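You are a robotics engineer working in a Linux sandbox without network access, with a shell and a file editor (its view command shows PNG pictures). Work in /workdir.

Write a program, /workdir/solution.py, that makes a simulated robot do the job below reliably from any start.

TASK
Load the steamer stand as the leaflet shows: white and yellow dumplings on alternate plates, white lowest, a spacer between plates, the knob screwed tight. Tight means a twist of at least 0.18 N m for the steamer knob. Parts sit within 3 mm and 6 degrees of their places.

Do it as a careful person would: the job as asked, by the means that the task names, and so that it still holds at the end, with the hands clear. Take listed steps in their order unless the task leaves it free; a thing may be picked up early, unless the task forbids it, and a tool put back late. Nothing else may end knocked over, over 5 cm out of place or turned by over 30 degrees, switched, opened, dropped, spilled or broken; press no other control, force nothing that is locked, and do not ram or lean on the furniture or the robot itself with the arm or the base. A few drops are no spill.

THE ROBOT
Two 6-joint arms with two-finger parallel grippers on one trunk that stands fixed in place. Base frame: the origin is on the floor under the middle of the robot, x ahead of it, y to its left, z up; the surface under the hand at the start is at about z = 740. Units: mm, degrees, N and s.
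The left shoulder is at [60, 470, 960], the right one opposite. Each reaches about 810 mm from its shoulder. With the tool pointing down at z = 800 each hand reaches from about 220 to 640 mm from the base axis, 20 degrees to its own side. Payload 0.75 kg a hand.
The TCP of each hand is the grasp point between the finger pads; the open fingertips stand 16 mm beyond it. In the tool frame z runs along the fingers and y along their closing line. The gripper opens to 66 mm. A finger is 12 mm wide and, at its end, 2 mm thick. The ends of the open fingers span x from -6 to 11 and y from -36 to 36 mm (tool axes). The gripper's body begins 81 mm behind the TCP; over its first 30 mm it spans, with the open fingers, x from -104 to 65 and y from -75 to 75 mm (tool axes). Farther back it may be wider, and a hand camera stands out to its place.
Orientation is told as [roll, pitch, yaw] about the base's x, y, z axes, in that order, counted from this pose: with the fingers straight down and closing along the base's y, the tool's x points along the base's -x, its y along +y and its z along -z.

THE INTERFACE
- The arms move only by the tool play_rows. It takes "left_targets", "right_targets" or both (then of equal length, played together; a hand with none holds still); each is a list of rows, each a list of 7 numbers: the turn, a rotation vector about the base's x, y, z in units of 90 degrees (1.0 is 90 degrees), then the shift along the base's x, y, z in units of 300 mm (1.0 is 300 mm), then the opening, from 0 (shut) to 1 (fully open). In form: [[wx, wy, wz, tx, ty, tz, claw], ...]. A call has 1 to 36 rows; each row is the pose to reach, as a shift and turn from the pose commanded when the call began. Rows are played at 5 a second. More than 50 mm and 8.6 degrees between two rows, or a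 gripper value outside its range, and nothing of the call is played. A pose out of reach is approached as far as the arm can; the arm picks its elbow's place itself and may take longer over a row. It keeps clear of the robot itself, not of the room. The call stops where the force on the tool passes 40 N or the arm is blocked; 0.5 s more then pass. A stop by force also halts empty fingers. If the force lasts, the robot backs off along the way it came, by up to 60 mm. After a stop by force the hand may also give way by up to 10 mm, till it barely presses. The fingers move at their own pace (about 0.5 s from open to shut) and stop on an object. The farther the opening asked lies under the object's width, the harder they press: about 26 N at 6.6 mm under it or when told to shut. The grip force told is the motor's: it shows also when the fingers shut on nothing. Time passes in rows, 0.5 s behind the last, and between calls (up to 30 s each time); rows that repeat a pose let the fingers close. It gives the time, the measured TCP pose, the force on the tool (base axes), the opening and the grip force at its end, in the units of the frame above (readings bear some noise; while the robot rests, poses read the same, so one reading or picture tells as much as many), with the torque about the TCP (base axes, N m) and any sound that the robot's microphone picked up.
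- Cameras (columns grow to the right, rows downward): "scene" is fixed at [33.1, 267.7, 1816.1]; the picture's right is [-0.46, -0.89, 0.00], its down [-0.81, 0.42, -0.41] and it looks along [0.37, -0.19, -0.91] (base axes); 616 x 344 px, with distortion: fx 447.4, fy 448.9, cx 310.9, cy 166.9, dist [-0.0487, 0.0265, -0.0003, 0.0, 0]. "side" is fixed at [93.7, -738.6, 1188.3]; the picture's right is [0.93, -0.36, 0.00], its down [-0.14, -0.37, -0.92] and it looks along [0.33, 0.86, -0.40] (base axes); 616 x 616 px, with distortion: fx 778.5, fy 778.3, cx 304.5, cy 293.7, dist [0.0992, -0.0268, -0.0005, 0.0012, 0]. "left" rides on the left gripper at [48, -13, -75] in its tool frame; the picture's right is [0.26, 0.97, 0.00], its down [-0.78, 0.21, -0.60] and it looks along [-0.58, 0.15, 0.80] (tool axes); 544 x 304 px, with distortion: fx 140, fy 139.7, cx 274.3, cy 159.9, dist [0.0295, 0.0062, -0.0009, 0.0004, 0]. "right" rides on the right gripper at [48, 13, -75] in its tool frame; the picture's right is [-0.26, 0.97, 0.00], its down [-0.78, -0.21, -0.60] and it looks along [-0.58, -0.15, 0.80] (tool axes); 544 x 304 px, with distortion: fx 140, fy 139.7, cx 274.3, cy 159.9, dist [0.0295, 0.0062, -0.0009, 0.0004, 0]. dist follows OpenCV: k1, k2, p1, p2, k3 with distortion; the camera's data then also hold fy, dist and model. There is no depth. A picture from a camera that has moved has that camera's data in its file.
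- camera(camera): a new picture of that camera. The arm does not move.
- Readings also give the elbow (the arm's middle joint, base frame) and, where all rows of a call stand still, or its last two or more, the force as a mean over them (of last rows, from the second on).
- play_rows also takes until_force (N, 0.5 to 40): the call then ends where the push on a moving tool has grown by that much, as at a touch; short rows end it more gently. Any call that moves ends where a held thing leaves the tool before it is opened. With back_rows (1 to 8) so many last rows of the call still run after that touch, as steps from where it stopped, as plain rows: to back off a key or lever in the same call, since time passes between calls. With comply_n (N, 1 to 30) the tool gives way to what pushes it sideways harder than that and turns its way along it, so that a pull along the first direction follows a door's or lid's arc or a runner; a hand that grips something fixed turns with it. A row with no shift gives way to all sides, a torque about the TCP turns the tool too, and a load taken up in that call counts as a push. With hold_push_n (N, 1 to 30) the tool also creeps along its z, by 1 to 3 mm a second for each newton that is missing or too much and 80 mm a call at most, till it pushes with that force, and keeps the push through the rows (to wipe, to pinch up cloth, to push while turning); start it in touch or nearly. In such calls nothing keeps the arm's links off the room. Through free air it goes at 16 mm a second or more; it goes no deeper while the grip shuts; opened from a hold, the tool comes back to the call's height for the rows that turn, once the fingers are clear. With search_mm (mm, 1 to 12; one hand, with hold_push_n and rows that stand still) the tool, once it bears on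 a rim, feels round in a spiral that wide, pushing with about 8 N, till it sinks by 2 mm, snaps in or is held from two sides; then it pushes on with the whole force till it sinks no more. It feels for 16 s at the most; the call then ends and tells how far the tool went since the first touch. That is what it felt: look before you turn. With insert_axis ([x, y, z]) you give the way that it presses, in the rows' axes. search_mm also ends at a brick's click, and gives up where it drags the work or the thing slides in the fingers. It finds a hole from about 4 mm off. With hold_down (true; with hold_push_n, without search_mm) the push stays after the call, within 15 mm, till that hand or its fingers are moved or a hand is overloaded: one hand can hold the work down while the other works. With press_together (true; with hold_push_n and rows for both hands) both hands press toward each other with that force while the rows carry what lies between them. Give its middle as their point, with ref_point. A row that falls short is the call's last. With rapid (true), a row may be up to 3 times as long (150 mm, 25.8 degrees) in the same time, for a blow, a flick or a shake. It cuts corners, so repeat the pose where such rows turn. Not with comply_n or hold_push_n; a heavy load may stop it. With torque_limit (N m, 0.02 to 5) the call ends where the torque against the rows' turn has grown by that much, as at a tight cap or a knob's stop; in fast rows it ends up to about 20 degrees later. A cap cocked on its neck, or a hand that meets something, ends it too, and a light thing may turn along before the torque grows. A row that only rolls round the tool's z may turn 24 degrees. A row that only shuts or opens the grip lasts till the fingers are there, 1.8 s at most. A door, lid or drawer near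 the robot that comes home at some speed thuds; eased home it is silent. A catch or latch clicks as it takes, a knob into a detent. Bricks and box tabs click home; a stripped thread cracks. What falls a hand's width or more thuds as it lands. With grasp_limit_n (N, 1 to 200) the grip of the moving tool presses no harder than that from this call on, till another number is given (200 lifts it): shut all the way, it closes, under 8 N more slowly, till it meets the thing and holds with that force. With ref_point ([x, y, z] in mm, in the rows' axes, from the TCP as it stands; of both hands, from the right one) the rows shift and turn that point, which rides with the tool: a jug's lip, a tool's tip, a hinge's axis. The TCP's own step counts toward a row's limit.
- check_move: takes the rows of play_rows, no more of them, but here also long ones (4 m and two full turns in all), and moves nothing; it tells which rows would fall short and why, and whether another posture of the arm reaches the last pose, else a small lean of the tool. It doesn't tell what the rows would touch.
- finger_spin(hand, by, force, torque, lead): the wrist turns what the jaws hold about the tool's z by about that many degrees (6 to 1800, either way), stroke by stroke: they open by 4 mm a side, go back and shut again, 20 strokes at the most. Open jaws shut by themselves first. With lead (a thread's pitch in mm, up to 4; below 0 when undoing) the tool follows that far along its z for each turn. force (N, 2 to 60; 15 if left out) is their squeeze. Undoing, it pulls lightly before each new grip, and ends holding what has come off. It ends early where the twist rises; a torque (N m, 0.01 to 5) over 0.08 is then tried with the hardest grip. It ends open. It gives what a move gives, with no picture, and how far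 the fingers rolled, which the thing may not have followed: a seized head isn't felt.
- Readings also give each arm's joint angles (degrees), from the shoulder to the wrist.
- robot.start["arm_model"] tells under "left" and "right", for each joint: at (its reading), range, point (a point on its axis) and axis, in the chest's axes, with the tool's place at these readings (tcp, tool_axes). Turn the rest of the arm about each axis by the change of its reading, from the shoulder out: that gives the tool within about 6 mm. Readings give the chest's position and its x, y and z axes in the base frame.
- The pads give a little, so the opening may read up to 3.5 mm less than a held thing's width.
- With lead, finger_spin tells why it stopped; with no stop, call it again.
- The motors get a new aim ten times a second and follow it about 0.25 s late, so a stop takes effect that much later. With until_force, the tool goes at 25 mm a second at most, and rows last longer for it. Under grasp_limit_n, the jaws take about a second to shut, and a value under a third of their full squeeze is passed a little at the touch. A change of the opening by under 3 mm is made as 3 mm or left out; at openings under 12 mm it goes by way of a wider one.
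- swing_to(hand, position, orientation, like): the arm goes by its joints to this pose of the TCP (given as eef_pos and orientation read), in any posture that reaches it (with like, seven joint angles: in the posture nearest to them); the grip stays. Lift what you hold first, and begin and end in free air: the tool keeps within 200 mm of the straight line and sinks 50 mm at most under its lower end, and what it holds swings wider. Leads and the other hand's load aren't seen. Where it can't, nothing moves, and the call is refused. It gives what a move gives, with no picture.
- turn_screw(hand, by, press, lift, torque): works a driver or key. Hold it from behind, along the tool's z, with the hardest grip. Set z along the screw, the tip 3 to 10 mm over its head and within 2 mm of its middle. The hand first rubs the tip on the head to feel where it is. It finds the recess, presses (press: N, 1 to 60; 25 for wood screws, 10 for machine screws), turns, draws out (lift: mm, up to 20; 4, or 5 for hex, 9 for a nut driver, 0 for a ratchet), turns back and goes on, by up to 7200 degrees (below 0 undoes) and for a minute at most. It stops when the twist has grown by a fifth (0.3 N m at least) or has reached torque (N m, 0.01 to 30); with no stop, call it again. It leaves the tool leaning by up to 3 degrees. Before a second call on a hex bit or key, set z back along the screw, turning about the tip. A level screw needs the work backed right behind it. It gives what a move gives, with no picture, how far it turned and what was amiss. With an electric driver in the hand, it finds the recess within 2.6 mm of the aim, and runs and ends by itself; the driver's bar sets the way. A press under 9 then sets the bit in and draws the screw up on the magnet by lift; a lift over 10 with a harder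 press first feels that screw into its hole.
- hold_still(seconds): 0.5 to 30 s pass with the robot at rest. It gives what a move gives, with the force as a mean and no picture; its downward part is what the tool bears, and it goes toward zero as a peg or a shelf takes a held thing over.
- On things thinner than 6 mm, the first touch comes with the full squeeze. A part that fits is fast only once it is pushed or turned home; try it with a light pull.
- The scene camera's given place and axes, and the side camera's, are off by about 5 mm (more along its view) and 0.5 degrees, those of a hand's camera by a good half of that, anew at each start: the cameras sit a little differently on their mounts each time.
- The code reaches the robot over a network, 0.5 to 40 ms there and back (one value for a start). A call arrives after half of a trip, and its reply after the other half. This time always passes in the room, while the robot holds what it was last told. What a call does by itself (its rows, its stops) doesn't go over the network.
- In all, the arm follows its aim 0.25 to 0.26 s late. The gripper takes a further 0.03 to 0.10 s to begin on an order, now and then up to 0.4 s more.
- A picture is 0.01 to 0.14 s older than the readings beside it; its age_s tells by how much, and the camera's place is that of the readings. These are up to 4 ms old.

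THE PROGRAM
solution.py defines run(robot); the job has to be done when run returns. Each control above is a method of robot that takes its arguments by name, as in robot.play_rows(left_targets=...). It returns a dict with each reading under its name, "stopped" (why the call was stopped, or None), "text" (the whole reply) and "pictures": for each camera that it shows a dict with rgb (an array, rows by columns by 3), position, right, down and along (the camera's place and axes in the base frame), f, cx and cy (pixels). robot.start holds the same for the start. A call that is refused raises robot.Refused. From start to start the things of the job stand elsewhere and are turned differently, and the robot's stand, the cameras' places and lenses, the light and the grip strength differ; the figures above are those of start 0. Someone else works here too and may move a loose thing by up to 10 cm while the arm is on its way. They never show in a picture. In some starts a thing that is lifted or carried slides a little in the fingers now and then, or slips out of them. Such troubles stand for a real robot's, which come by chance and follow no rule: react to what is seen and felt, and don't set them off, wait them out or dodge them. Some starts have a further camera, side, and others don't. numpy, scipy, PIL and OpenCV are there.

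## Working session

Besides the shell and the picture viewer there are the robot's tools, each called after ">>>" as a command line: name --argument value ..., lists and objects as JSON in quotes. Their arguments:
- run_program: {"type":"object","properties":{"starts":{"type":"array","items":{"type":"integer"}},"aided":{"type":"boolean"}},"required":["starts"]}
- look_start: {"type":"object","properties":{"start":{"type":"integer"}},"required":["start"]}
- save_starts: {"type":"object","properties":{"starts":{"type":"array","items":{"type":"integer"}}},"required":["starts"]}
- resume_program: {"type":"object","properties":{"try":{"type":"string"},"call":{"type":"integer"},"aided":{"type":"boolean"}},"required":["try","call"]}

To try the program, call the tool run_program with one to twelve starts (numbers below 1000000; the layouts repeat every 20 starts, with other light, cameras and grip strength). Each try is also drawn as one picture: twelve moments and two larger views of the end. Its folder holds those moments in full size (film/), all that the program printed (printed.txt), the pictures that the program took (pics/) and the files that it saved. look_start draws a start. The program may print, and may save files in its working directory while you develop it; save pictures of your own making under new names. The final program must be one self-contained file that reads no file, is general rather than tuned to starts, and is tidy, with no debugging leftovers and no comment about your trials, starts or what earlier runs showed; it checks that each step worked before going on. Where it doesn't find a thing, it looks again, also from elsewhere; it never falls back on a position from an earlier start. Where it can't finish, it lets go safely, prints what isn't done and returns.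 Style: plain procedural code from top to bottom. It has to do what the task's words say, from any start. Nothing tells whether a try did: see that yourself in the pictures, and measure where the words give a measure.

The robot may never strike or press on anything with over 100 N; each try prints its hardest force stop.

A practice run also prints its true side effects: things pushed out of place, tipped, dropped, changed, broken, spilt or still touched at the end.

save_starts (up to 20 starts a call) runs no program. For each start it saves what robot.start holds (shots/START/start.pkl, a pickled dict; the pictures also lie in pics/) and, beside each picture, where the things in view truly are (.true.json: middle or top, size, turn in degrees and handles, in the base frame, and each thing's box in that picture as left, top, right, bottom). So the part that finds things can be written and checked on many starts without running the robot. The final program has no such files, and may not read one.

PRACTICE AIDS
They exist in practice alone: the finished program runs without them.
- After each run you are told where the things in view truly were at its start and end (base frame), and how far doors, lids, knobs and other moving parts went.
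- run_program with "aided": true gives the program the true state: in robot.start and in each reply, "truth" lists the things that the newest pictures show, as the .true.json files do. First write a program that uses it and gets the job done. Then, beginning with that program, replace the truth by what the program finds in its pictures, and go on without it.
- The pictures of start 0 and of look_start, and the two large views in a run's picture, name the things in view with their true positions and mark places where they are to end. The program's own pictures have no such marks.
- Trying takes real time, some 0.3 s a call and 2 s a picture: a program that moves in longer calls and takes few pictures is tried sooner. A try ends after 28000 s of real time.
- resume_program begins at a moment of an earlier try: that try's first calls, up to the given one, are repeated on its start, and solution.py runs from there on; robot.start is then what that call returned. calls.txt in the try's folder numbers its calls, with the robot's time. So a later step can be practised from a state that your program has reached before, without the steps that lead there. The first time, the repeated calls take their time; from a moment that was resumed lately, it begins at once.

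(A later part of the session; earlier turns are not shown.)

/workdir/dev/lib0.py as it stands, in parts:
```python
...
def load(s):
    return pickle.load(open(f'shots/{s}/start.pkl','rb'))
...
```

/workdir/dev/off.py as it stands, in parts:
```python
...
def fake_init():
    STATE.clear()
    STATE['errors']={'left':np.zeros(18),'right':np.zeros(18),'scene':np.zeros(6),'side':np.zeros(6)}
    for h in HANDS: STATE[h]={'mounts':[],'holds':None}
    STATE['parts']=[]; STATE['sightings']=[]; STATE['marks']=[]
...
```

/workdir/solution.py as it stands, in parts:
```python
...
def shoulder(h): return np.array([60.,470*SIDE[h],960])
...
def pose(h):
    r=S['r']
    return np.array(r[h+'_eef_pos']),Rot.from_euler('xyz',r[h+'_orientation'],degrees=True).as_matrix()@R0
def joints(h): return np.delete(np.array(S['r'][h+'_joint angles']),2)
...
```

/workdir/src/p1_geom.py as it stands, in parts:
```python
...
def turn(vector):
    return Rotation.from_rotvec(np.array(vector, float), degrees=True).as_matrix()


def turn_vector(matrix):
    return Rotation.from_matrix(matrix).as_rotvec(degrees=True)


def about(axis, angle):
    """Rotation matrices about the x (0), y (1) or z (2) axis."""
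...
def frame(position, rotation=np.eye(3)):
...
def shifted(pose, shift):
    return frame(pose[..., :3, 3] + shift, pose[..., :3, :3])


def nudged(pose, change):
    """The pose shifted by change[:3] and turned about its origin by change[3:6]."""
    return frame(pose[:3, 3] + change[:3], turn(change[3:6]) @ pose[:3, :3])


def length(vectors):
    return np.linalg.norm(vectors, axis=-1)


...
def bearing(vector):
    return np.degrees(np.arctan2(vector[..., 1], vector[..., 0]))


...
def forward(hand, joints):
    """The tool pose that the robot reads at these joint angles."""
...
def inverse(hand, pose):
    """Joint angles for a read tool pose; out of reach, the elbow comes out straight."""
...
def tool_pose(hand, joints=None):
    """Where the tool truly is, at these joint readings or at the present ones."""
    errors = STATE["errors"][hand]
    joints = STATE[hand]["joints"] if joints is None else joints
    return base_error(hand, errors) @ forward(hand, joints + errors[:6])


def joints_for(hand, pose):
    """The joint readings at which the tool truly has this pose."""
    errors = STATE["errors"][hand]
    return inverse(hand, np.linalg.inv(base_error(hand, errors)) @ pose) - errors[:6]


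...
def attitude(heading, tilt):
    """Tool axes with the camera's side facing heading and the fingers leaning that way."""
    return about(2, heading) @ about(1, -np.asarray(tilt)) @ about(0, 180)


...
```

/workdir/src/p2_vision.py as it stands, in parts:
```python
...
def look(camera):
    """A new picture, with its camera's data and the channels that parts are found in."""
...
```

View /workdir/start0/pics/000_side.png

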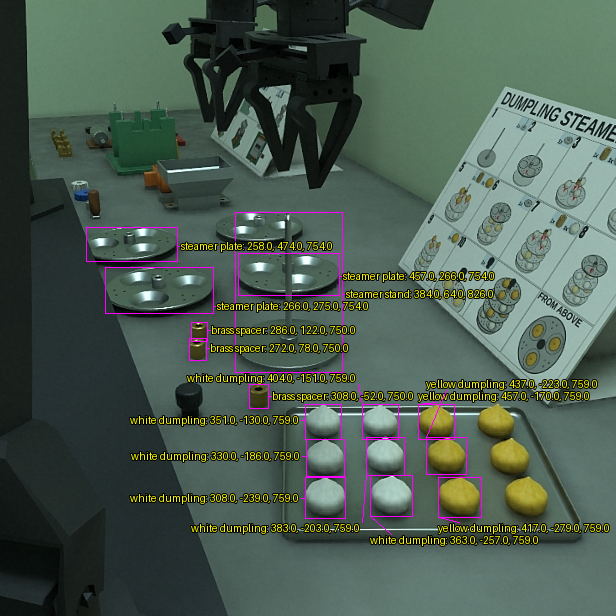

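View /workdir/start0/pics/000_scene.png

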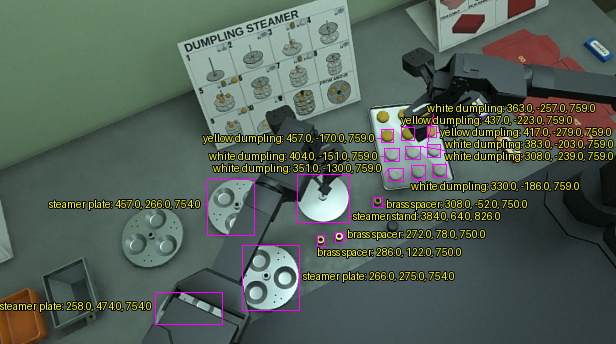

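```bash
cd /workdir; python dev/b2.py 2>&1 | tail -32; cat dev/e3.py; cat runs/005_start0/printed.txt | tail -20; ls runs/005_start0; cat shots/0/pics/000_scene.true.json | head -c 2500
```

```text
edge 0.28398971105891413 dot 0.15916488480014124 123
[-0.94 -0.25 -0.1   4.27  0.18 -2.49 -0.08  0.93 -0.32  0.34 -0.04  0.17  0.44  4.01  0.23 -0.36  0.33  0.32]
[ 0.5   0.52 -0.03 -2.17 -0.69 -1.47  0.45 -3.02  3.52  0.07 -0.22 -0.3  -2.58  1.3   1.9  -0.31 -0.47  0.18]
[265.97 274.84  -0.03 457.01 265.96  30.02 257.96 473.96  49.86 481.83 483.19  90.61] [-0.  0. -0.  0.] [ 0.   -0.    0.06]
spacer [285.68 121.72 739.5 ] 0.64 single [0.59 0.65]
spacer [308.4  -52.3  740.05] 0.77 single [0.28 0.24]
bore [285.68 121.78 759.73] 0.98 single [0.31 0.26]
bore [457.1  265.63 768.43] 0.9 single [0.5  0.28]
knob [234.09 -48.44 740.54] 0.94 single [0.21 0.23]
yellow [ 437.01 -224.07  744.66] 0.88 single [0.3  0.59]
white [ 403.49 -151.54  741.91] 0.87 single [0.37 0.28]
stand [384.48  63.1  740.4 ] 0.71 single [0.68 0.99]
hub [457.72 265.18 738.74] 0.61 single [0.7  0.99]
wb [309.17 275.51 746.78] 0.96 single [0.18 0.24]
tip [384.63  63.23 913.4 ] 0.82 single [0.36 0.23]
base [384.24  62.87 747.56] 0.89 single [0.25 0.38]
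edge 0.2877074019023338 dot 0.1577151688953944 123
[-0.94 -0.29 -0.06  4.27  0.16 -2.49  0.09  0.85 -0.19  0.37 -0.04  0.16  0.52  3.95  0.16 -0.35  0.34  0.32]
[ 0.49  0.49 -0.03 -2.16 -0.68 -1.46  0.77 -3.18  3.57  0.08 -0.23 -0.31 -2.65  1.38  1.61 -0.32 -0.49  0.18]
[265.98 274.85  -0.03 457.   265.97  30.02 257.97 473.94  49.88 481.82 483.18  90.62] [-0.07  0.11 -0.12  0.03] [ 0.02 -0.    0.06]
spacer [285.63 121.73 739.7 ] 0.64 single [0.72 0.65]
spacer [308.39 -52.18 739.83] 0.78 single [0.25 0.21]
bore [285.66 121.77 759.59] 0.99 single [0.29 0.25]
bore [457.08 265.64 768.45] 0.89 single [0.48 0.28]
knob [234.14 -48.37 740.41] 0.94 single [0.23 0.2 ]
yellow [ 436.99 -224.01  744.61] 0.88 single [0.31 0.61]
white [ 403.45 -151.5   741.92] 0.88 single [0.38 0.23]
stand [384.43  63.11 740.34] 0.71 single [0.67 0.99]
hub [457.71 265.2  738.68] 0.61 single [0.66 0.94]
wb [309.17 275.51 746.77] 0.96 single [0.18 0.25]
tip [384.67  63.15 913.27] 0.81 single [0.39 0.22]
base [384.23  62.94 747.55] 0.9 single [0.26 0.36]
def run(robot):
    np.set_printoptions(suppress=True,precision=2,linewidth=200)
    init(robot)
    h='left'
    def show(t): print(t,S['r']['clock'],*err(h),S['r'][h+'_contact_force'],S['r'][h+'_ft_torque'])
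    jmove('right',[250,-500,1000],tool(180,0))
    line(h,S[h][0],hold=0); show('zero')
    print(robot.check_move(left_targets=[[0,0,0,2,0,0,1]])['text'])
    for P,R in (([384,40,950],tool(-15,40)),([400,20,950],tool(180,0))):
        jmove(h,np.add(P,[0,0,50]),R,hold=0); show('arr')
        line(h,P,hold=0); show('down')
        for i in range(3): note(robot.hold_still(seconds=.5)); show('hold')
        for i in range(3): line(h,P,hold=0); show('same')
        line(h,P,hold=10); show('same10')
        for ax in range(3):
            for d in (1,1,1,3,-1,-1,-1,-3,-10,10):
                p0=pose(h)[0]
                line(h,S[h][0]+d*np.eye(3)[ax],hold=0); show(f'{"xyz"[ax]} {d} {pose(h)[0]-p0}')
        for i in range(2): note(robot.hold_still(seconds=2)); show('hold')
        line(h,np.add(P,[0,0,50]),hold=0); show('up')
        for i in range(3): line(h,S[h][0],hold=0); show('same')
    save()
z -10 [ 0.4 -0.4 -3.1] 39.7 [-1.1  0.2 -2.1] [2.02 1.21 0.73] [ 0.15  1.09 -2.15  1.98  3.03 -2.26] [3.5, -6.4, 1.9] [0.22, 0.13, 0.21]
z 10 [-0.8  2.3 -1. ] 40.4 [ -1.9   2.5 -13.1] [2.98 1.66 0.54] [ 0.15  1.84 -1.38  1.64  2.52 -1.86] [-2.2, 3.5, -5.6] [-0.24, -0.13, -0.2]
hold 42.9 [ -1.9   2.7 -13.1] [3.   1.75 0.54] [ 0.15  1.84 -1.38  1.64  2.62 -1.96] [-2.6, 3.9, -5.4] [-0.22, -0.12, -0.21]
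hold 45.4 [ -1.9   2.7 -13.1] [3.   1.75 0.54] [ 0.15  1.84 -1.38  1.64  2.62 -1.96] [-1.3, 3.3, -6.2] [-0.23, -0.11, -0.2]
up 46.5 [ -1.1   0.2 -19. ] [3.54 1.91 0.71] [ 0.15  2.82 -1.68  0.99  2.8  -1.37] [0.3, 0.1, -7.3] [-0.21, -0.15, -0.14]
same 47.2 [ -1.1   0.2 -18.6] [3.54 1.91 0.71] [ 0.15  2.82 -1.78  1.09  2.9  -1.37] [0.6, -0.6, -7.8] [-0.23, -0.15, -0.18]
same 48.0 [ -1.1   0.2 -18.6] [3.54 1.91 0.71] [ 0.15  2.82 -1.78  1.09  2.9  -1.37] [-0.2, -0.8, -7.5] [-0.23, -0.17, -0.17]
same 48.7 [ -1.1   0.2 -18.6] [3.54 1.91 0.71] [ 0.15  2.82 -1.78  1.09  2.9  -1.37] [-0.5, -0.8, -8.0] [-0.23, -0.17, -0.17]
Traceback (most recent call last):
  File "solution.py", line 106, in run
    jmove(h,np.add(P,[0,0,50]),R,hold=0); show('arr')
    ~~~~~^^^^^^^^^^^^^^^^^^^^^^^^^^^^^^^
  File "solution.py", line 66, in jmove
    P=[fk(h,q0+(q1-q0)*k/n) for k in range(n+1)]
                ~~^~~
TypeError: unsupported operand type(s) for -: 'NoneType' and 'float'
calls.txt
film
film.png
pics
printed.txt
solution.py
{"time_s": 0.0, "things": [{"name": "steamer stand", "centre": [384.0, 64.0, 826.0], "size": [132.0, 132.0, 173.0], "yaw": -95.0, "tilt": 0, "foot_top_z": [740.0, 913.0], "box": [297, 174, 349, 222]}, {"name": "steamer plate", "centre": [266.0, 275.0, 754.0], "size": [151.0, 149.0, 29.0], "yaw": -90.0, "tilt": 0, "foot_top_z": [740.0, 769.0], "box": [242, 245, 299, 310]}, {"name": "white dumpling", "centre": [351.0, -130.0, 759.0], "size": [34.0, 33.0, 31.0], "yaw": 5.0, "tilt": 0, "foot_top_z": [744.0, 775.0], "box": [388, 168, 403, 181]}, {"name": "white dumpling", "centre": [330.0, -186.0, 759.0], "size": [34.0, 33.0, 31.0], "yaw": 31.0, "tilt": 0, "foot_top_z": [744.0, 775.0], "box": [411, 165, 425, 179]}, {"name": "white dumpling", "centre": [308.0, -239.0, 759.0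], "size": [34.0, 33.0, 31.0], "yaw": -72.0, "tilt": 0, "foot_top_z": [744.0, 775.0], "box": [432, 164, 446, 177]}, {"name": "brass spacer", "centre": [286.0, 122.0, 750.0], "size": [19.0, 18.0, 20.0], "yaw": -115.0, "tilt": 0, "foot_top_z": [740.0, 760.0], "box": [317, 235, 324, 246]}, {"name": "steamer plate", "centre": [457.0, 266.0, 754.0], "size": [151.0, 149.0, 29.0], "yaw": -60.0, "tilt": 0, "foot_top_z": [740.0, 769.0], "box": [207, 179, 254, 235]}, {"name": "yellow dumpling", "centre": [457.0, -170.0, 759.0], "size": [34.0, 33.0, 31.0], "yaw": -18.0, "tilt": 0, "foot_top_z": [744.0, 775.0], "box": [381, 129, 393, 142]}, {"name": "yellow dumpling", "centre": [437.0, -223.0, 759.0], "size": [34.0, 33.0, 31.0], "yaw": -177.0, "tilt": 0, "foot_top_z": [744.0, 775.0], "box": [401, 127, 414, 140]}, {"name": "yellow dumpling", "centre": [417.0, -279.0, 759.0], "size": [34.0, 33.0, 31.0], "yaw": 103.0, "tilt": 0, "foot_top_z": [744.0, 775.0], "box": [427, 126, 436, 137]}, {"name": "brass spacer", "centre": [272.0, 78.0, 750.0], "size": [19.0, 18.0, 20.0], "yaw": -75.0, "tilt": 0, "foot_top_z": [740.0, 760.0], "box": [335, 232, 343, 242]}, {"name": "steamer plate", "centre": [258.0, 474.0, 754.0], "size": [151.0, 149.0, 29.0], "yaw": -40.0, "tilt": 0, "foot_top_z": [740.0, 769.0], "box": [155, 292, 222, 324]}, {"name": "white dumpling", "centre": [404.0, -151.0, 759.0], "size": [34.0, 33.0, 31.0], "yaw": -142.0, "tilt": 0, "foot_top_z": [744.0, 775.0], "box": [384, 148, 399, 161]}, {"name": "white dumpling", "centre": [383.0, -203.0, 759.0], "size": [34.0, 33.0, 31.0], "yaw": -8.0, "tilt": 0, "foot_top_z": [744.0, 775.0], "box": [405, 146, 420, 159]}, {"name": "white dumpling", "centre": [363.
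```

```bash
cd /workdir; cat > src/p4_motion.py <<'EOF'


# ------------------------------------------------------------------ motion

def note(reply):
    for hand in HANDS:
        axes = Rotation.from_euler("xyz", reply[hand + "_orientation"], degrees=True).as_matrix()
        STATE[hand]["joints"] = inverse(hand, frame(reply[hand + "_eef_pos"], axes @ about(1, 180)))
        STATE[hand]["width"] = reply[hand + "_grip_width"]
    return reply


def sag(joints):
    """How far the aim of each joint has to lead it, to bear the arm's weight."""
    rest = np.zeros(joints.shape)
    upper = np.cos(np.radians(joints[..., 1] - 78.75))
    forearm = about(1, joints[..., 1] + joints[..., 2] - 90)
    tool = forearm @ about(0, joints[..., 3]) @ about(1, joints[..., 4])
    elbow_torque = 3.87 * forearm[..., 0, 0] + 0.79 * tool[..., 0, 0]
    rest[..., 1] = -0.17 * (elbow_torque + 6.58 * upper)
    rest[..., 2] = -0.11 * elbow_torque
    return rest


def rebase(hand):
    """Bring the noted aim into line with the readings of an arm that touches nothing."""
    arm = STATE[hand]
    balanced = arm["joints"] + sag(arm["joints"])
    arm["aim"] = balanced + np.clip(arm["aim"] - balanced, -arm["band"], arm["band"])


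def play(hand, aims, **options):
    """Send these joint aims as rows. Tells whether all of them were played."""
    arm = STATE[hand]
    for first in range(0, len(aims), 36):
        start, poses = forward(hand, arm["aim"]), forward(hand, aims[first:first + 36])
        rows = np.c_[turn_vector(poses[:, :3, :3] @ start[:3, :3].T) / 90,
                     (poses[:, :3, 3] - start[:3, 3]) / 300,
                     np.full(len(poses), arm["opening"] / FULL_OPENING)]
        reply = note(STATE["robot"].play_rows(**{hand + "_targets": rows.tolist()}, **options))
        if reply["stopped"]:
            arm["aim"] = arm["joints"] + sag(arm["joints"])
            return False
        arm["aim"] = aims[first:first + 36][-1]
    return True


def aims_along(hand, route, pace):
    """Joint aims that ease along a route, each leading its joint by the sag and the friction.

    The route is a dense list of joint angles; pace is the longest step of a row.
    """
    arm = STATE[hand]
    for count in range(3, 300):
        steps = np.minimum(np.arange(count) + 0.3, 2)
        shares = np.cumsum(np.minimum(steps, steps[::-1]))
        path = np.stack([np.interp(shares / shares[-1], np.linspace(0, 1, len(route)), joint)
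                         for joint in route.T], 1)
        path = np.vstack([arm["joints"], path])
        slack = [arm["aim"] - path[0] - sag(path[0])]
        for move in np.diff(path, axis=0):
            slack.append(np.clip(slack[-1] + 80 * arm["band"] * move, -arm["band"], arm["band"]))
        aims = path + sag(path) + slack
        poses = forward(hand, aims)
        turns = turn_vector(poses[1:, :3, :3] @ poses[:-1, :3, :3].transpose(0, 2, 1))
        strides = length(np.diff(forward(hand, path)[:, :3, 3], axis=0))
        shifts = length(np.diff(poses[:, :3, 3], axis=0))
        if strides.max() < pace and shifts.max() < 49 and length(turns).max() < 8.4:
            break
    return np.vstack([aims[1:], aims[-1]])


def straight(hand, start, end):
    """The joint angles along a straight line of the tool."""
    shares = np.linspace(0, 1, 25)[:, None]
    axes = turn(shares * turn_vector(end[:3, :3] @ start[:3, :3].T)) @ start[:3, :3]
    return joints_for(hand, frame(start[:3, 3] + shares * (end[:3, 3] - start[:3, 3]), axes))


def glide(hand, pose, pace=20, free=True):
    """Move the tool straight to this pose. Gives what is left of the way."""
    play(hand, aims_along(hand, straight(hand, tool_pose(hand), pose), pace))
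    if free:
        rebase(hand)
    return pose[:3, 3] - tool_pose(hand)[:3, 3]


def swing(hand, joints, pace=40):
    play(hand, aims_along(hand, np.linspace(STATE[hand]["joints"], joints, 2), pace))
    rebase(hand)


def set_opening(hand, opening, rows=2, **options):
    STATE[hand]["opening"] = opening
    play(hand, np.tile(STATE[hand]["aim"], (rows, 1)), **options)


def begin(robot):
    STATE.clear()
    STATE.update(robot=robot, parts=[], errors={"scene": np.zeros(6)})
    for hand in HANDS:
        STATE["errors"][hand] = np.zeros(18)
        STATE[hand] = {"mounts": [], "holds": None, "band": DEAD_BAND.copy(), "opening": FULL_OPENING}
    note(robot.start)
    for hand in HANDS:
        STATE[hand]["aim"] = STATE[hand]["joints"] + sag(STATE[hand]["joints"])
EOF
cat > dev/wrap.py <<'EOF'


# ======== development wrapper ========
import pickle, time, traceback
np.set_printoptions(suppress=True, precision=2, linewidth=200)
LOG = []
class Logged:
    def __init__(self, robot):
        self.robot = robot; self.start = robot.start; self.Refused = robot.Refused
        LOG.append(('start', {}, self.slim(robot.start), {}))
    def slim(self, r):
        return {k: v for k, v in r.items() if k not in ('scene', 'side', 'left', 'right')}
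    def __getattr__(self, name):
        def call(**kw):
            r = getattr(self.robot, name)(**kw)
            st = {h: {k: (v.copy() if hasattr(v, 'copy') else v) for k, v in STATE[h].items() if k != 'mounts'} for h in HANDS}
            if name == 'camera':
                st['errors'] = {k: v.copy() for k, v in STATE['errors'].items()}
                st['parts'] = [dict(p) for p in STATE['parts']]
            LOG.append((name, kw, self.slim(r), st))
            if r.get('stopped'): print('  [call %d %s stopped: %s]' % (len(LOG) - 1, name, r['stopped']))
            return r
        return call
_run = run
def run(robot):
    t = time.process_time()
    try: _run(Logged(robot))
    except Exception: traceback.print_exc()
    finally:
        pickle.dump(LOG, open('log.pkl', 'wb'))
        print('calls', len(LOG), 'pics', sum(l[0] == 'camera' for l in LOG), 'cpu %.0f' % (time.process_time() - t))
EOF
cat > dev/cal0.py <<'EOF'

def cal0():
    STATE['errors']['left']=np.array([-0.94,-0.25,-0.1,4.27,0.18,-2.49,-0.08,0.93,-0.32,0.34,-0.04,0.17,0.44,4.01,0.23,-0.36,0.33,0.32])
    STATE['errors']['right']=np.array([0.5,0.52,-0.03,-2.17,-0.69,-1.47,0.45,-3.02,3.52,0.07,-0.22,-0.3,-2.58,1.3,1.9,-0.31,-0.47,0.18])
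EOF
cat > dev/e4.py <<'EOF'

def run(robot):
    begin(robot); cal0()
    rng=np.random.default_rng(0)
    swing('right',joints_for('right',frame([330,-470,1000],attitude(180,0))))
    h='left'
    for k in range(10):
        P=np.array([rng.uniform(330,450),rng.uniform(150,400),850.]); rad=bearing(P-shoulder(h))
        R=attitude(rad+rng.uniform(20,60),rng.choice([0,20,40]))
        T=frame(P,R)
        swing(h,joints_for(h,shifted(T,130*UP)))
        o=[T[:3,3]+130*UP-tool_pose(h)[:3,3]]
        for z in (45,12,4,0,0,0): o.append(glide(h,shifted(T,z*UP)))
        T=shifted(T,np.r_[rng.normal(0,1,2),0])
        for z in (0,0,0,130): o.append(glide(h,shifted(T,z*UP)))
        print(*[x.round(1) for x in o])
    # move the stand
    stand=frame([384.4,63.1,740])
    def grasp(foot,head,tilt,low):
        R=attitude(head,tilt); p=foot-R@[1,0,8]; p[2]=foot[2]+low-min((R@[x,0,16])[2] for x in(-4,8.5)); return frame(p,R)
    G=grasp(stand[:3,3],-20,20,140)
    STATE[h]['opening']=30
    swing(h,joints_for(h,shifted(G,70*UP))); look(h)
    for z in (12,4,0): print(glide(h,shifted(G,z*UP)))
    look(h)
    set_opening(h,0,4); print('width',STATE[h]['width']); look(h)
    print(glide(h,shifted(G,20*UP))); print(glide(h,shifted(G,20*UP))); 
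    v=look(h); f=fit([v],'stand',tool_pose(h)@np.linalg.inv(G)@stand,[3,3,3,2,2,0]); print(f['pose'],f['share'])
    robot.camera(camera='side')
    G=grasp(np.array([440,120,740.]),25,20,140)
    print(glide(h,shifted(G,20*UP)))
    for z in (8,2,-2,-4): print(z,glide(h,shifted(G,z*UP),free=False))
    set_opening(h,30,3); print(G[:3,3]-tool_pose(h)[:3,3])
    print(glide(h,shifted(G,70*UP)))
    v=look(h); f=fit([v],'stand',frame([440,120,740.]),[3,3,.1,0,0,0]); print(f['pose'],f['share'])
EOF
cat > mk.sh <<'EOF'
#!/bin/bash
cd /workdir; cat src/p*.py "$@" dev/wrap.py > solution.py; python -m pyflakes solution.py 2>/dev/null | head; python -c "import ast;ast.parse(open('solution.py').read())"
EOF
chmod +x mk.sh; ./mk.sh dev/cal0.py dev/e4.py
```

```text
(no output)
```

>>> run_program --starts '[0]' --aided true

```text
start 0: the program ran to its end; ended at 202 s after 131 calls; force stops 0; side effects: none; picture: runs/006_start0/film.png
truly, at the start (base frame, mm): steamer stand middle [384.0, 64.0, 826.0], turned -95.0 degrees; steamer plate middle [266.0, 275.0, 754.0], turned -90.0 degrees; white dumpling middle [351.0, -130.0, 759.0], turned 5.0 degrees; white dumpling middle [330.0, -186.0, 759.0], turned 31.0 degrees; white dumpling middle [308.0, -239.0, 759.0], turned -72.0 degrees; brass spacer middle [286.0, 122.0, 750.0], turned -115.0 degrees; steamer plate middle [457.0, 266.0, 754.0], turned -60.0 degrees; yellow dumpling middle [457.0, -170.0, 759.0], turned -18.0 degrees; yellow dumpling middle [437.0, -223.0, 759.0], turned -177.0 degrees; yellow dumpling middle [417.0, -279.0, 759.0], turned 103.0 degrees; brass spacer middle [272.0, 78.0, 750.0], turned -75.0 degrees; steamer plate middle [258.0, 474.0, 754.0], turned -40.0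 degrees; white dumpling middle [404.0, -151.0, 759.0], turned -142.0 degrees; white dumpling middle [383.0, -203.0, 759.0], turned -8.0 degrees; white dumpling middle [363.0, -257.0, 759.0], turned 32.0 degrees; brass spacer middle [308.0, -52.0, 750.0], turned -90.0 degrees
truly, at the end (base frame, mm): steamer stand middle [444.0, 120.0, 826.0], turned -50.0 degrees; steamer plate middle [266.0, 275.0, 754.0], turned -90.0 degrees; white dumpling middle [351.0, -130.0, 759.0], turned 5.0 degrees; white dumpling middle [330.0, -186.0, 759.0], turned 31.0 degrees; white dumpling middle [308.0, -239.0, 759.0], turned -72.0 degrees; brass spacer middle [286.0, 122.0, 750.0], turned -115.0 degrees; steamer plate middle [457.0, 266.0, 754.0], turned -60.0 degrees; yellow dumpling middle [457.0, -170.0, 759.0], turned -18.0 degrees; yellow dumpling middle [437.0, -223.0, 759.0], turned -177.0 degrees; yellow dumpling middle [417.0, -279.0, 759.0], turned 103.0 degrees; brass spacer middle [272.0, 78.0, 750.0], turned -75.0 degrees; steamer plate middle [258.0, 474.0, 754.0], turned -40.0 degrees; white dumpling middle [404.0, -151.0, 759.0], turned -142.0 degrees; white dumpling middle [383.0, -203.0, 759.0], turned -8.0 degrees; white dumpling middle [363.0, -257.0, 759.0], turned 32.0 degrees; brass spacer middle [308.0, -52.0, 750.0], turned -90.0 degrees
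[-1.5 -1.2  5.1] [ 1.6 -1.4  3.5] [ 1.6 -0.7  3. ] [ 0.  -0.4  2.1] [-0.4  1.3  1.5] [ 1.5 -0.9  2.8] [ 1.6 -0.4 -0.2] [-2.   1.  -0.6] [ 0.3 -0.1  0.5] [-0.7  0.4 -0.7] [ 1.5  1.3 -0.9]
[ 0.3 -0.3 -0.3] [-0.1 -1.4  1.1] [ 0.2 -1.5  0.4] [0.1 0.3 0.8] [ 0.8 -0.2  2. ] [-1.6  0.  -2.3] [ 2.6 -1.   2.3] [-2.8  1.8 -2.1] [0.1 0.3 0.4] [0.1 0.9 0.3] [ 1.1 -0.3 -2.1]
[ 0.2  0.9 -1.9] [0.8 0.8 1.7] [-0.1 -1.9  1.6] [ 1.7 -1.6  1.9] [0.7 0.5 1.5] [-0.7  1.  -2.8] [-0.3 -0.3  1.4] [-1.5  2.1 -2.3] [ 0.8 -0.7  2.2] [-0.3  1.5 -0.9] [ 1.1  0.2 -2. ]
[ 0.3 -0.2 -0.3] [0.8 0.2 0.8] [-0.3 -0.9  1.1] [-0.5 -1.4  0.5] [1.3 2.4 1. ] [ 0.9  0.5 -0.4] [-0.8 -0.5  0.5] [-0.4  0.2 -1. ] [ 1.  -2.2  1.4] [ 0.7 -1.1  1.2] [ 0.7  0.7 -0.8]
[ 0.2 -0.6 -0.4] [ 0.2 -0.6  2.7] [0.6 0.1 1.6] [ 0.6 -0.1  1.2] [ 0.5 -0.5  1.9] [-0.7  0.9 -2.2] [ 0.3 -0.4  1.6] [-0.2  0.8 -2.2] [-0.3  0.6  0.8] [ 0.6 -1.6 -0.1] [-0.5  1.1 -1.9]
[-0.2  1.   0. ] [-1.6 -2.   1. ] [-0.1 -0.4  1.5] [ 1.4 -0.5  1.9] [ 0.3 -1.9  1.5] [-1.7 -1.3 -2.9] [1.2 0.3 0.1] [ 0.4 -0.3  1.8] [1.4 0.5 0. ] [ 0.6 -1.5  1.8] [ 0.  -0.5 -0.1]
[-0.2  1.3  0.5] [ 0.1 -1.2  1.1] [-1.4 -0.4  1.1] [0.5 1.5 2.1] [-0.4 -0.4  1.4] [-2.1 -0.1 -1.1] [ 1.6 -0.9  1.9] [-1.2  2.3 -0.7] [ 0.5 -1.9  0.1] [-1.   0.4 -0.1] [ 0.8  0.3 -2.1]
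[-0.8 -0.7 -2.1] [1.3 0.4 3. ] [ 1.8 -1.6  2.9] [-0.  -0.1  1.8] [ 1.5 -1.3  3.1] [-0.1  0.  -1.2] [ 0.6 -1.1  2.1] [-1.8  0.5 -1.8] [ 1.4 -2.3  2.6] [ 0.1 -0.3 -0.7] [ 0.7  0.9 -2.5]
[0.5 0.9 0. ] [ 0.8 -1.4  3.4] [ 1.9 -0.9  4.2] [1.  0.6 3. ] [0.2 0.4 2.1] [0.5 0.7 0.2] [-1.7 -0.  -0.4] [ 0.9 -0.4  1.1] [-0.8 -1.6 -0.3] [2.1 0.3 0.7] [ 0.2  1.2 -0.9]
[-0.4 -1.1  1.8] [1.7 0.8 1.5] [0.8 0.3 0.4] [-0.1 -1.1  1. ] [ 0.3 -1.9  1.4] [-1.2  2.7 -1.8] [ 2.1 -1.   1.6] [0.1 0.4 0.1] [1.6 0.9 1. ] [-1.8 -1.  -1.4] [0.9 1.  0.4]
[ 1.59 -0.08 -1.44]
[ 1.13 -0.09  3.02]
[0.12 0.38 1.05]
width 7.6
[ 2.15 -3.   15.38]
[0.04 0.75 0.28]
[[  1.    -0.    -0.   385.13]
 [  0.     1.     0.01  62.29]
 [  0.    -0.01   1.   758.84]
 [  0.     0.     0.     1.  ]] 0.8653846153846154
[-0.43  1.66 -8.06]
8 [-2.09  0.53 -5.42]
2 [-0.8   1.1  -5.11]
-2 [-1.61  0.27 -4.93]
-4 [-0.72  0.2  -4.71]
[-1.82 -0.46 -1.04]
[ -2.71   3.12 -11.25]
[[  1.     0.    -0.   443.12]
 [ -0.     1.    -0.   118.53]
 [  0.     0.     1.   740.  ]
 [  0.     0.     0.     1.  ]] 0.7338709677419355
calls 132 pics 6 cpu 1
```

```bash
cd /workdir; cat > dev/c1.py <<'EOF'
from off import *
import sys
L=pickle.load(open(sys.argv[1]+'/log.pkl','rb'))
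h=sys.argv[2] if len(sys.argv)>2 else 'left'
fake_init(); note(L[0][2]); q=STATE[h]['joints']; C=forward(h,q+sag(q))
Q=[q];A=[inverse(h,C)];B=[A[0]]
for name,kw,r,st in L[1:]:
    if h+'_targets' not in kw: continue
    row=np.array(kw[h+'_targets'][-1]); C=nudged(C,np.r_[row[3:6]*300,row[:3]*90])
    note(r); Q.append(STATE[h]['joints']); A.append(inverse(h,C))
Q=np.array(Q);A=np.array(A)
for i in range(1,45): print(i,'dq',Q[i]-Q[i-1],'dcmd',A[i]-A[i-1],'lead',A[i]-Q[i]-sag(Q[i]))
EOF
python dev/c1.py runs/006_start0
```

```text
1 dq [ -13.7     0.41    7.57   -4.92   -8.76 -206.93] dcmd [ -13.63    1.35    7.29   -5.14   -7.99 -206.82] lead [ 0.07  0.93 -0.28 -0.22  0.77  0.12]
2 dq [ -0.06   4.87   9.43   0.4  -13.86   0.46] dcmd [  0.19   4.92   9.61   0.56 -14.12   0.64] lead [ 0.32  1.01 -0.13 -0.06  0.51  0.3 ]
3 dq [ 0.16  2.74  2.61 -0.33 -5.77  0.12] dcmd [ 0.14  2.87  2.46 -0.63 -5.32  0.02] lead [ 0.3   1.16 -0.31 -0.36  0.96  0.2 ]
4 dq [-0.02  0.99 -0.08 -0.21 -0.77 -0.35] dcmd [-0.29  0.84 -0.51 -0.08 -1.07 -0.59] lead [ 0.03  1.02 -0.74 -0.23  0.66 -0.04]
5 dq [ 0.04  0.51 -0.09  0.3  -0.51  0.3 ] dcmd [-0.02  0.39 -0.01  0.6  -0.62  0.6 ] lead [-0.02  0.91 -0.66  0.07  0.54  0.26]
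6 dq [ 0.01 -0.04  0.37 -0.25  0.17 -0.26] dcmd [-0.04 -2.16  1.   -0.61  0.72 -0.59] lead [-0.07 -1.22 -0.03 -0.28  1.09 -0.08]
7 dq [-0.05 -0.37 -0.07  0.3   0.25  0.26] dcmd [-0.06 -0.2  -1.01  0.6   0.14  0.6 ] lead [-0.08 -1.05 -0.97  0.02  0.98  0.26]
8 dq [ 0.    0.09 -0.22 -0.34 -0.53 -0.18] dcmd [-0.    2.04 -0.02 -0.6  -0.8  -0.6 ] lead [-0.08  0.9  -0.77 -0.23  0.71 -0.16]
9 dq [-0.03 -0.04  0.3   0.24  0.2   0.03] dcmd [-0.   -2.15  0.98  0.6   0.73  0.6 ] lead [-0.06 -1.21 -0.09  0.13  1.23  0.41]
10 dq [ 0.11  0.08 -0.42 -0.35  0.39  0.48] dcmd [ 0.25  0.54 -1.   -0.6   0.13  0.09] lead [ 0.08 -0.75 -0.67 -0.12  0.97  0.02]
11 dq [  0.19  -9.16 -12.52   0.62  21.72  -1.01] dcmd [  0.17  -9.26 -13.08   0.67  21.8   -0.7 ] lead [ 0.06 -0.91 -1.18 -0.07  1.06  0.33]
12 dq [-14.1  -11.27  15.36  -0.5   -4.46  21.  ] dcmd [-14.38 -10.98  16.17  -0.47  -4.8   20.82] lead [-0.22 -0.84 -0.38 -0.04  0.72  0.15]
13 dq [ -0.5    6.33   9.38   0.38 -15.49  -0.37] dcmd [ -0.19   8.01   9.66   0.55 -15.5   -0.55] lead [ 0.09  0.89 -0.15  0.13  0.71 -0.03]
14 dq [ 0.05  3.44  2.29 -0.22 -5.52  0.26] dcmd [ 0.26  3.34  2.56 -0.62 -5.89  0.61] lead [ 0.29  0.81  0.09 -0.26  0.33  0.32]
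15 dq [ 0.24  0.89  0.62 -0.01 -1.86  0.15] dcmd [ 0.19  0.89  0.54 -0.02 -1.63  0.04] lead [ 0.25  0.81  0.01 -0.28  0.57  0.2 ]
16 dq [-0.02  0.54  0.42 -0.06 -0.83 -0.22] dcmd [-0.28  0.46  0.25 -0.02 -0.7  -0.59] lead [-0.02  0.73 -0.17 -0.23  0.7  -0.17]
17 dq [-0.16 -0.39 -0.42  0.14  0.34  0.42] dcmd [-0.03 -2.13 -1.03  0.59  0.72  0.61] lead [ 0.11 -1.01 -0.78  0.22  1.08  0.02]
18 dq [ 0.31  0.36  0.55 -0.51 -0.04 -0.43] dcmd [ 0.28  2.13  1.03 -0.59  0.01 -0.61] lead [ 0.08  0.76 -0.3   0.14  1.13 -0.16]
19 dq [-0.08 -0.33 -0.56  0.78 -0.2   0.19] dcmd [-0.12 -2.27 -0.82  0.59 -0.62  0.78] lead [ 0.05 -1.18 -0.55 -0.05  0.71  0.43]
20 dq [ 0.23  0.22  0.26 -0.65  0.32  0.65] dcmd [ 0.28  2.13  1.03 -0.59  0.6   0.08] lead [ 0.1   0.73  0.23  0.01  0.99 -0.15]
21 dq [-0.17 -0.11  0.14  0.62 -0.27 -0.67] dcmd [-0.28 -2.15  0.1   0.59 -0.71 -0.59] lead [-0.01 -1.32  0.18 -0.02  0.55 -0.07]
22 dq [  0.31 -11.34 -12.56  -0.45  23.82   0.2 ] dcmd [  0.44 -10.64 -13.94  -0.51  24.27   0.18] lead [ 0.12 -0.7  -1.11 -0.08  1.   -0.09]
23 dq [ 15.38 -33.42  41.91 -38.31 -35.46  19.72] dcmd [ 15.48 -32.94  42.78 -37.67 -35.69  19.07] lead [ 0.22 -0.83 -0.23  0.55  0.77 -0.75]
24 dq [ -0.43  13.89   9.86 -28.42 -14.59  32.94] dcmd [ -0.51  14.79  10.35 -27.63 -14.88  32.58] lead [ 0.14  0.19  0.16  1.34  0.49 -1.1 ]
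25 dq [ -0.4    8.05   2.69 -24.35  -1.75  26.78] dcmd [ -0.09   7.78   2.66 -22.6   -1.76  24.92] lead [ 0.46 -0.02  0.07  3.09  0.49 -2.97]
26 dq [ 0.4   2.06  0.45 -4.41  0.36  4.8 ] dcmd [ 0.3   2.12  0.47 -5.49  0.15  5.89] lead [ 0.36  0.06  0.08  2.01  0.27 -1.87]
27 dq [-0.21  1.12  0.02 -3.69 -0.43  4.05] dcmd [-0.29  1.1   0.01 -3.4  -0.53  3.68] lead [ 0.28  0.05  0.07  2.3   0.18 -2.24]
28 dq [ 0.12 -0.8  -0.03  0.3   0.31 -0.2 ] dcmd [ 0.28 -2.11 -0.69  0.47  0.67 -0.49] lead [ 0.44 -1.27 -0.59  2.48  0.54 -2.52]
29 dq [ 0.01  1.1   0.09 -1.37  0.4   0.61] dcmd [-0.15  2.1   0.75 -0.56  0.07 -0.14] lead [ 0.28 -0.25  0.06  3.29  0.21 -3.26]
30 dq [ 0.17 -0.9  -0.32  1.77 -0.55 -1.22] dcmd [ 0.43 -2.15 -0.84  1.61 -0.54 -0.78] lead [ 0.54 -1.51 -0.45  3.13  0.23 -2.82]
31 dq [ 0.1   0.83  0.44 -0.99  0.49  1.1 ] dcmd [ 0.09  2.11  1.03 -0.63  0.69  0.64] lead [ 0.53 -0.23  0.13  3.49  0.42 -3.28]
32 dq [ 0.11 -0.6  -0.17  0.31 -0.21  0.1 ] dcmd [-0.16 -2.12 -1.03  0.84 -0.68 -0.67] lead [ 0.27 -1.75 -0.72  4.02 -0.06 -4.06]
33 dq [  0.22 -25.03 -13.01  61.48  16.3  -69.86] dcmd [  0.5  -23.7  -13.6   57.62  18.03 -65.91] lead [ 0.55 -0.62 -1.13  0.16  1.67 -0.11]
34 dq [ 12.49  29.63 -26.84  -5.99   7.14  15.63] dcmd [ 12.09  30.4  -26.33  -6.13   5.99  15.59] lead [ 0.15  0.7  -0.64  0.03  0.52 -0.15]
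35 dq [ -0.03   9.29   7.72 -15.4  -10.95  20.44] dcmd [ -0.4    9.04   8.58 -14.66 -11.49  19.59] lead [-0.22  0.52  0.15  0.77 -0.02 -1.  ]
36 dq [-0.62  4.58  1.91 -8.6  -3.84 10.1 ] dcmd [-0.32  4.67  1.75 -8.11 -3.38  9.86] lead [ 0.08  0.65 -0.04  1.26  0.43 -1.24]
37 dq [ 0.05  1.24  0.15 -1.91 -0.15  2.29] dcmd [ 0.28  1.23  0.31 -2.19  0.14  2.6 ] lead [ 0.31  0.65  0.11  0.98  0.72 -0.93]
38 dq [ 0.47  0.78 -0.02 -1.13 -0.41  1.48] dcmd [ 0.23  0.64 -0.26 -1.08 -0.83  1.29] lead [ 0.07  0.51 -0.14  1.03  0.29 -1.12]
39 dq [-0.11 -0.29  0.21 -0.12  0.22  0.2 ] dcmd [-0.28 -2.14  0.37  0.57  0.73 -0.58] lead [-0.09 -1.35  0.03  1.73  0.81 -1.91]
40 dq [-0.14  0.37 -0.39  0.37  0.41 -0.28] dcmd [-0.13  2.16 -0.98  0.24  0.09 -0.38] lead [-0.08  0.44 -0.57  1.6   0.5  -2.01]
41 dq [-0.15 -0.48  0.41 -0.29 -0.44 -0.57] dcmd [-0.13 -2.31  1.24 -0.75 -0.84 -0.07] lead [-0.06 -1.39  0.26  1.14  0.1  -1.51]
42 dq [-0.05  0.06  0.55 -0.7  -0.1   1.02] dcmd [ 0.28  2.15  0.06 -0.05  0.31  0.63] lead [ 0.26  0.69 -0.24  1.79  0.5  -1.9 ]
43 dq [ 0.07  0.14 -0.44  1.    0.21 -0.96] dcmd [ 0.07  0.06 -1.01  0.64  0.41 -0.57] lead [ 0.27  0.62 -0.8   1.44  0.71 -1.52]
44 dq [  0.24 -16.26  -9.48  27.    14.   -34.2 ] dcmd [  0.2  -17.79  -9.8   25.97  14.45 -33.14] lead [ 0.23 -1.03 -0.99  0.4   1.15 -0.46]
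```

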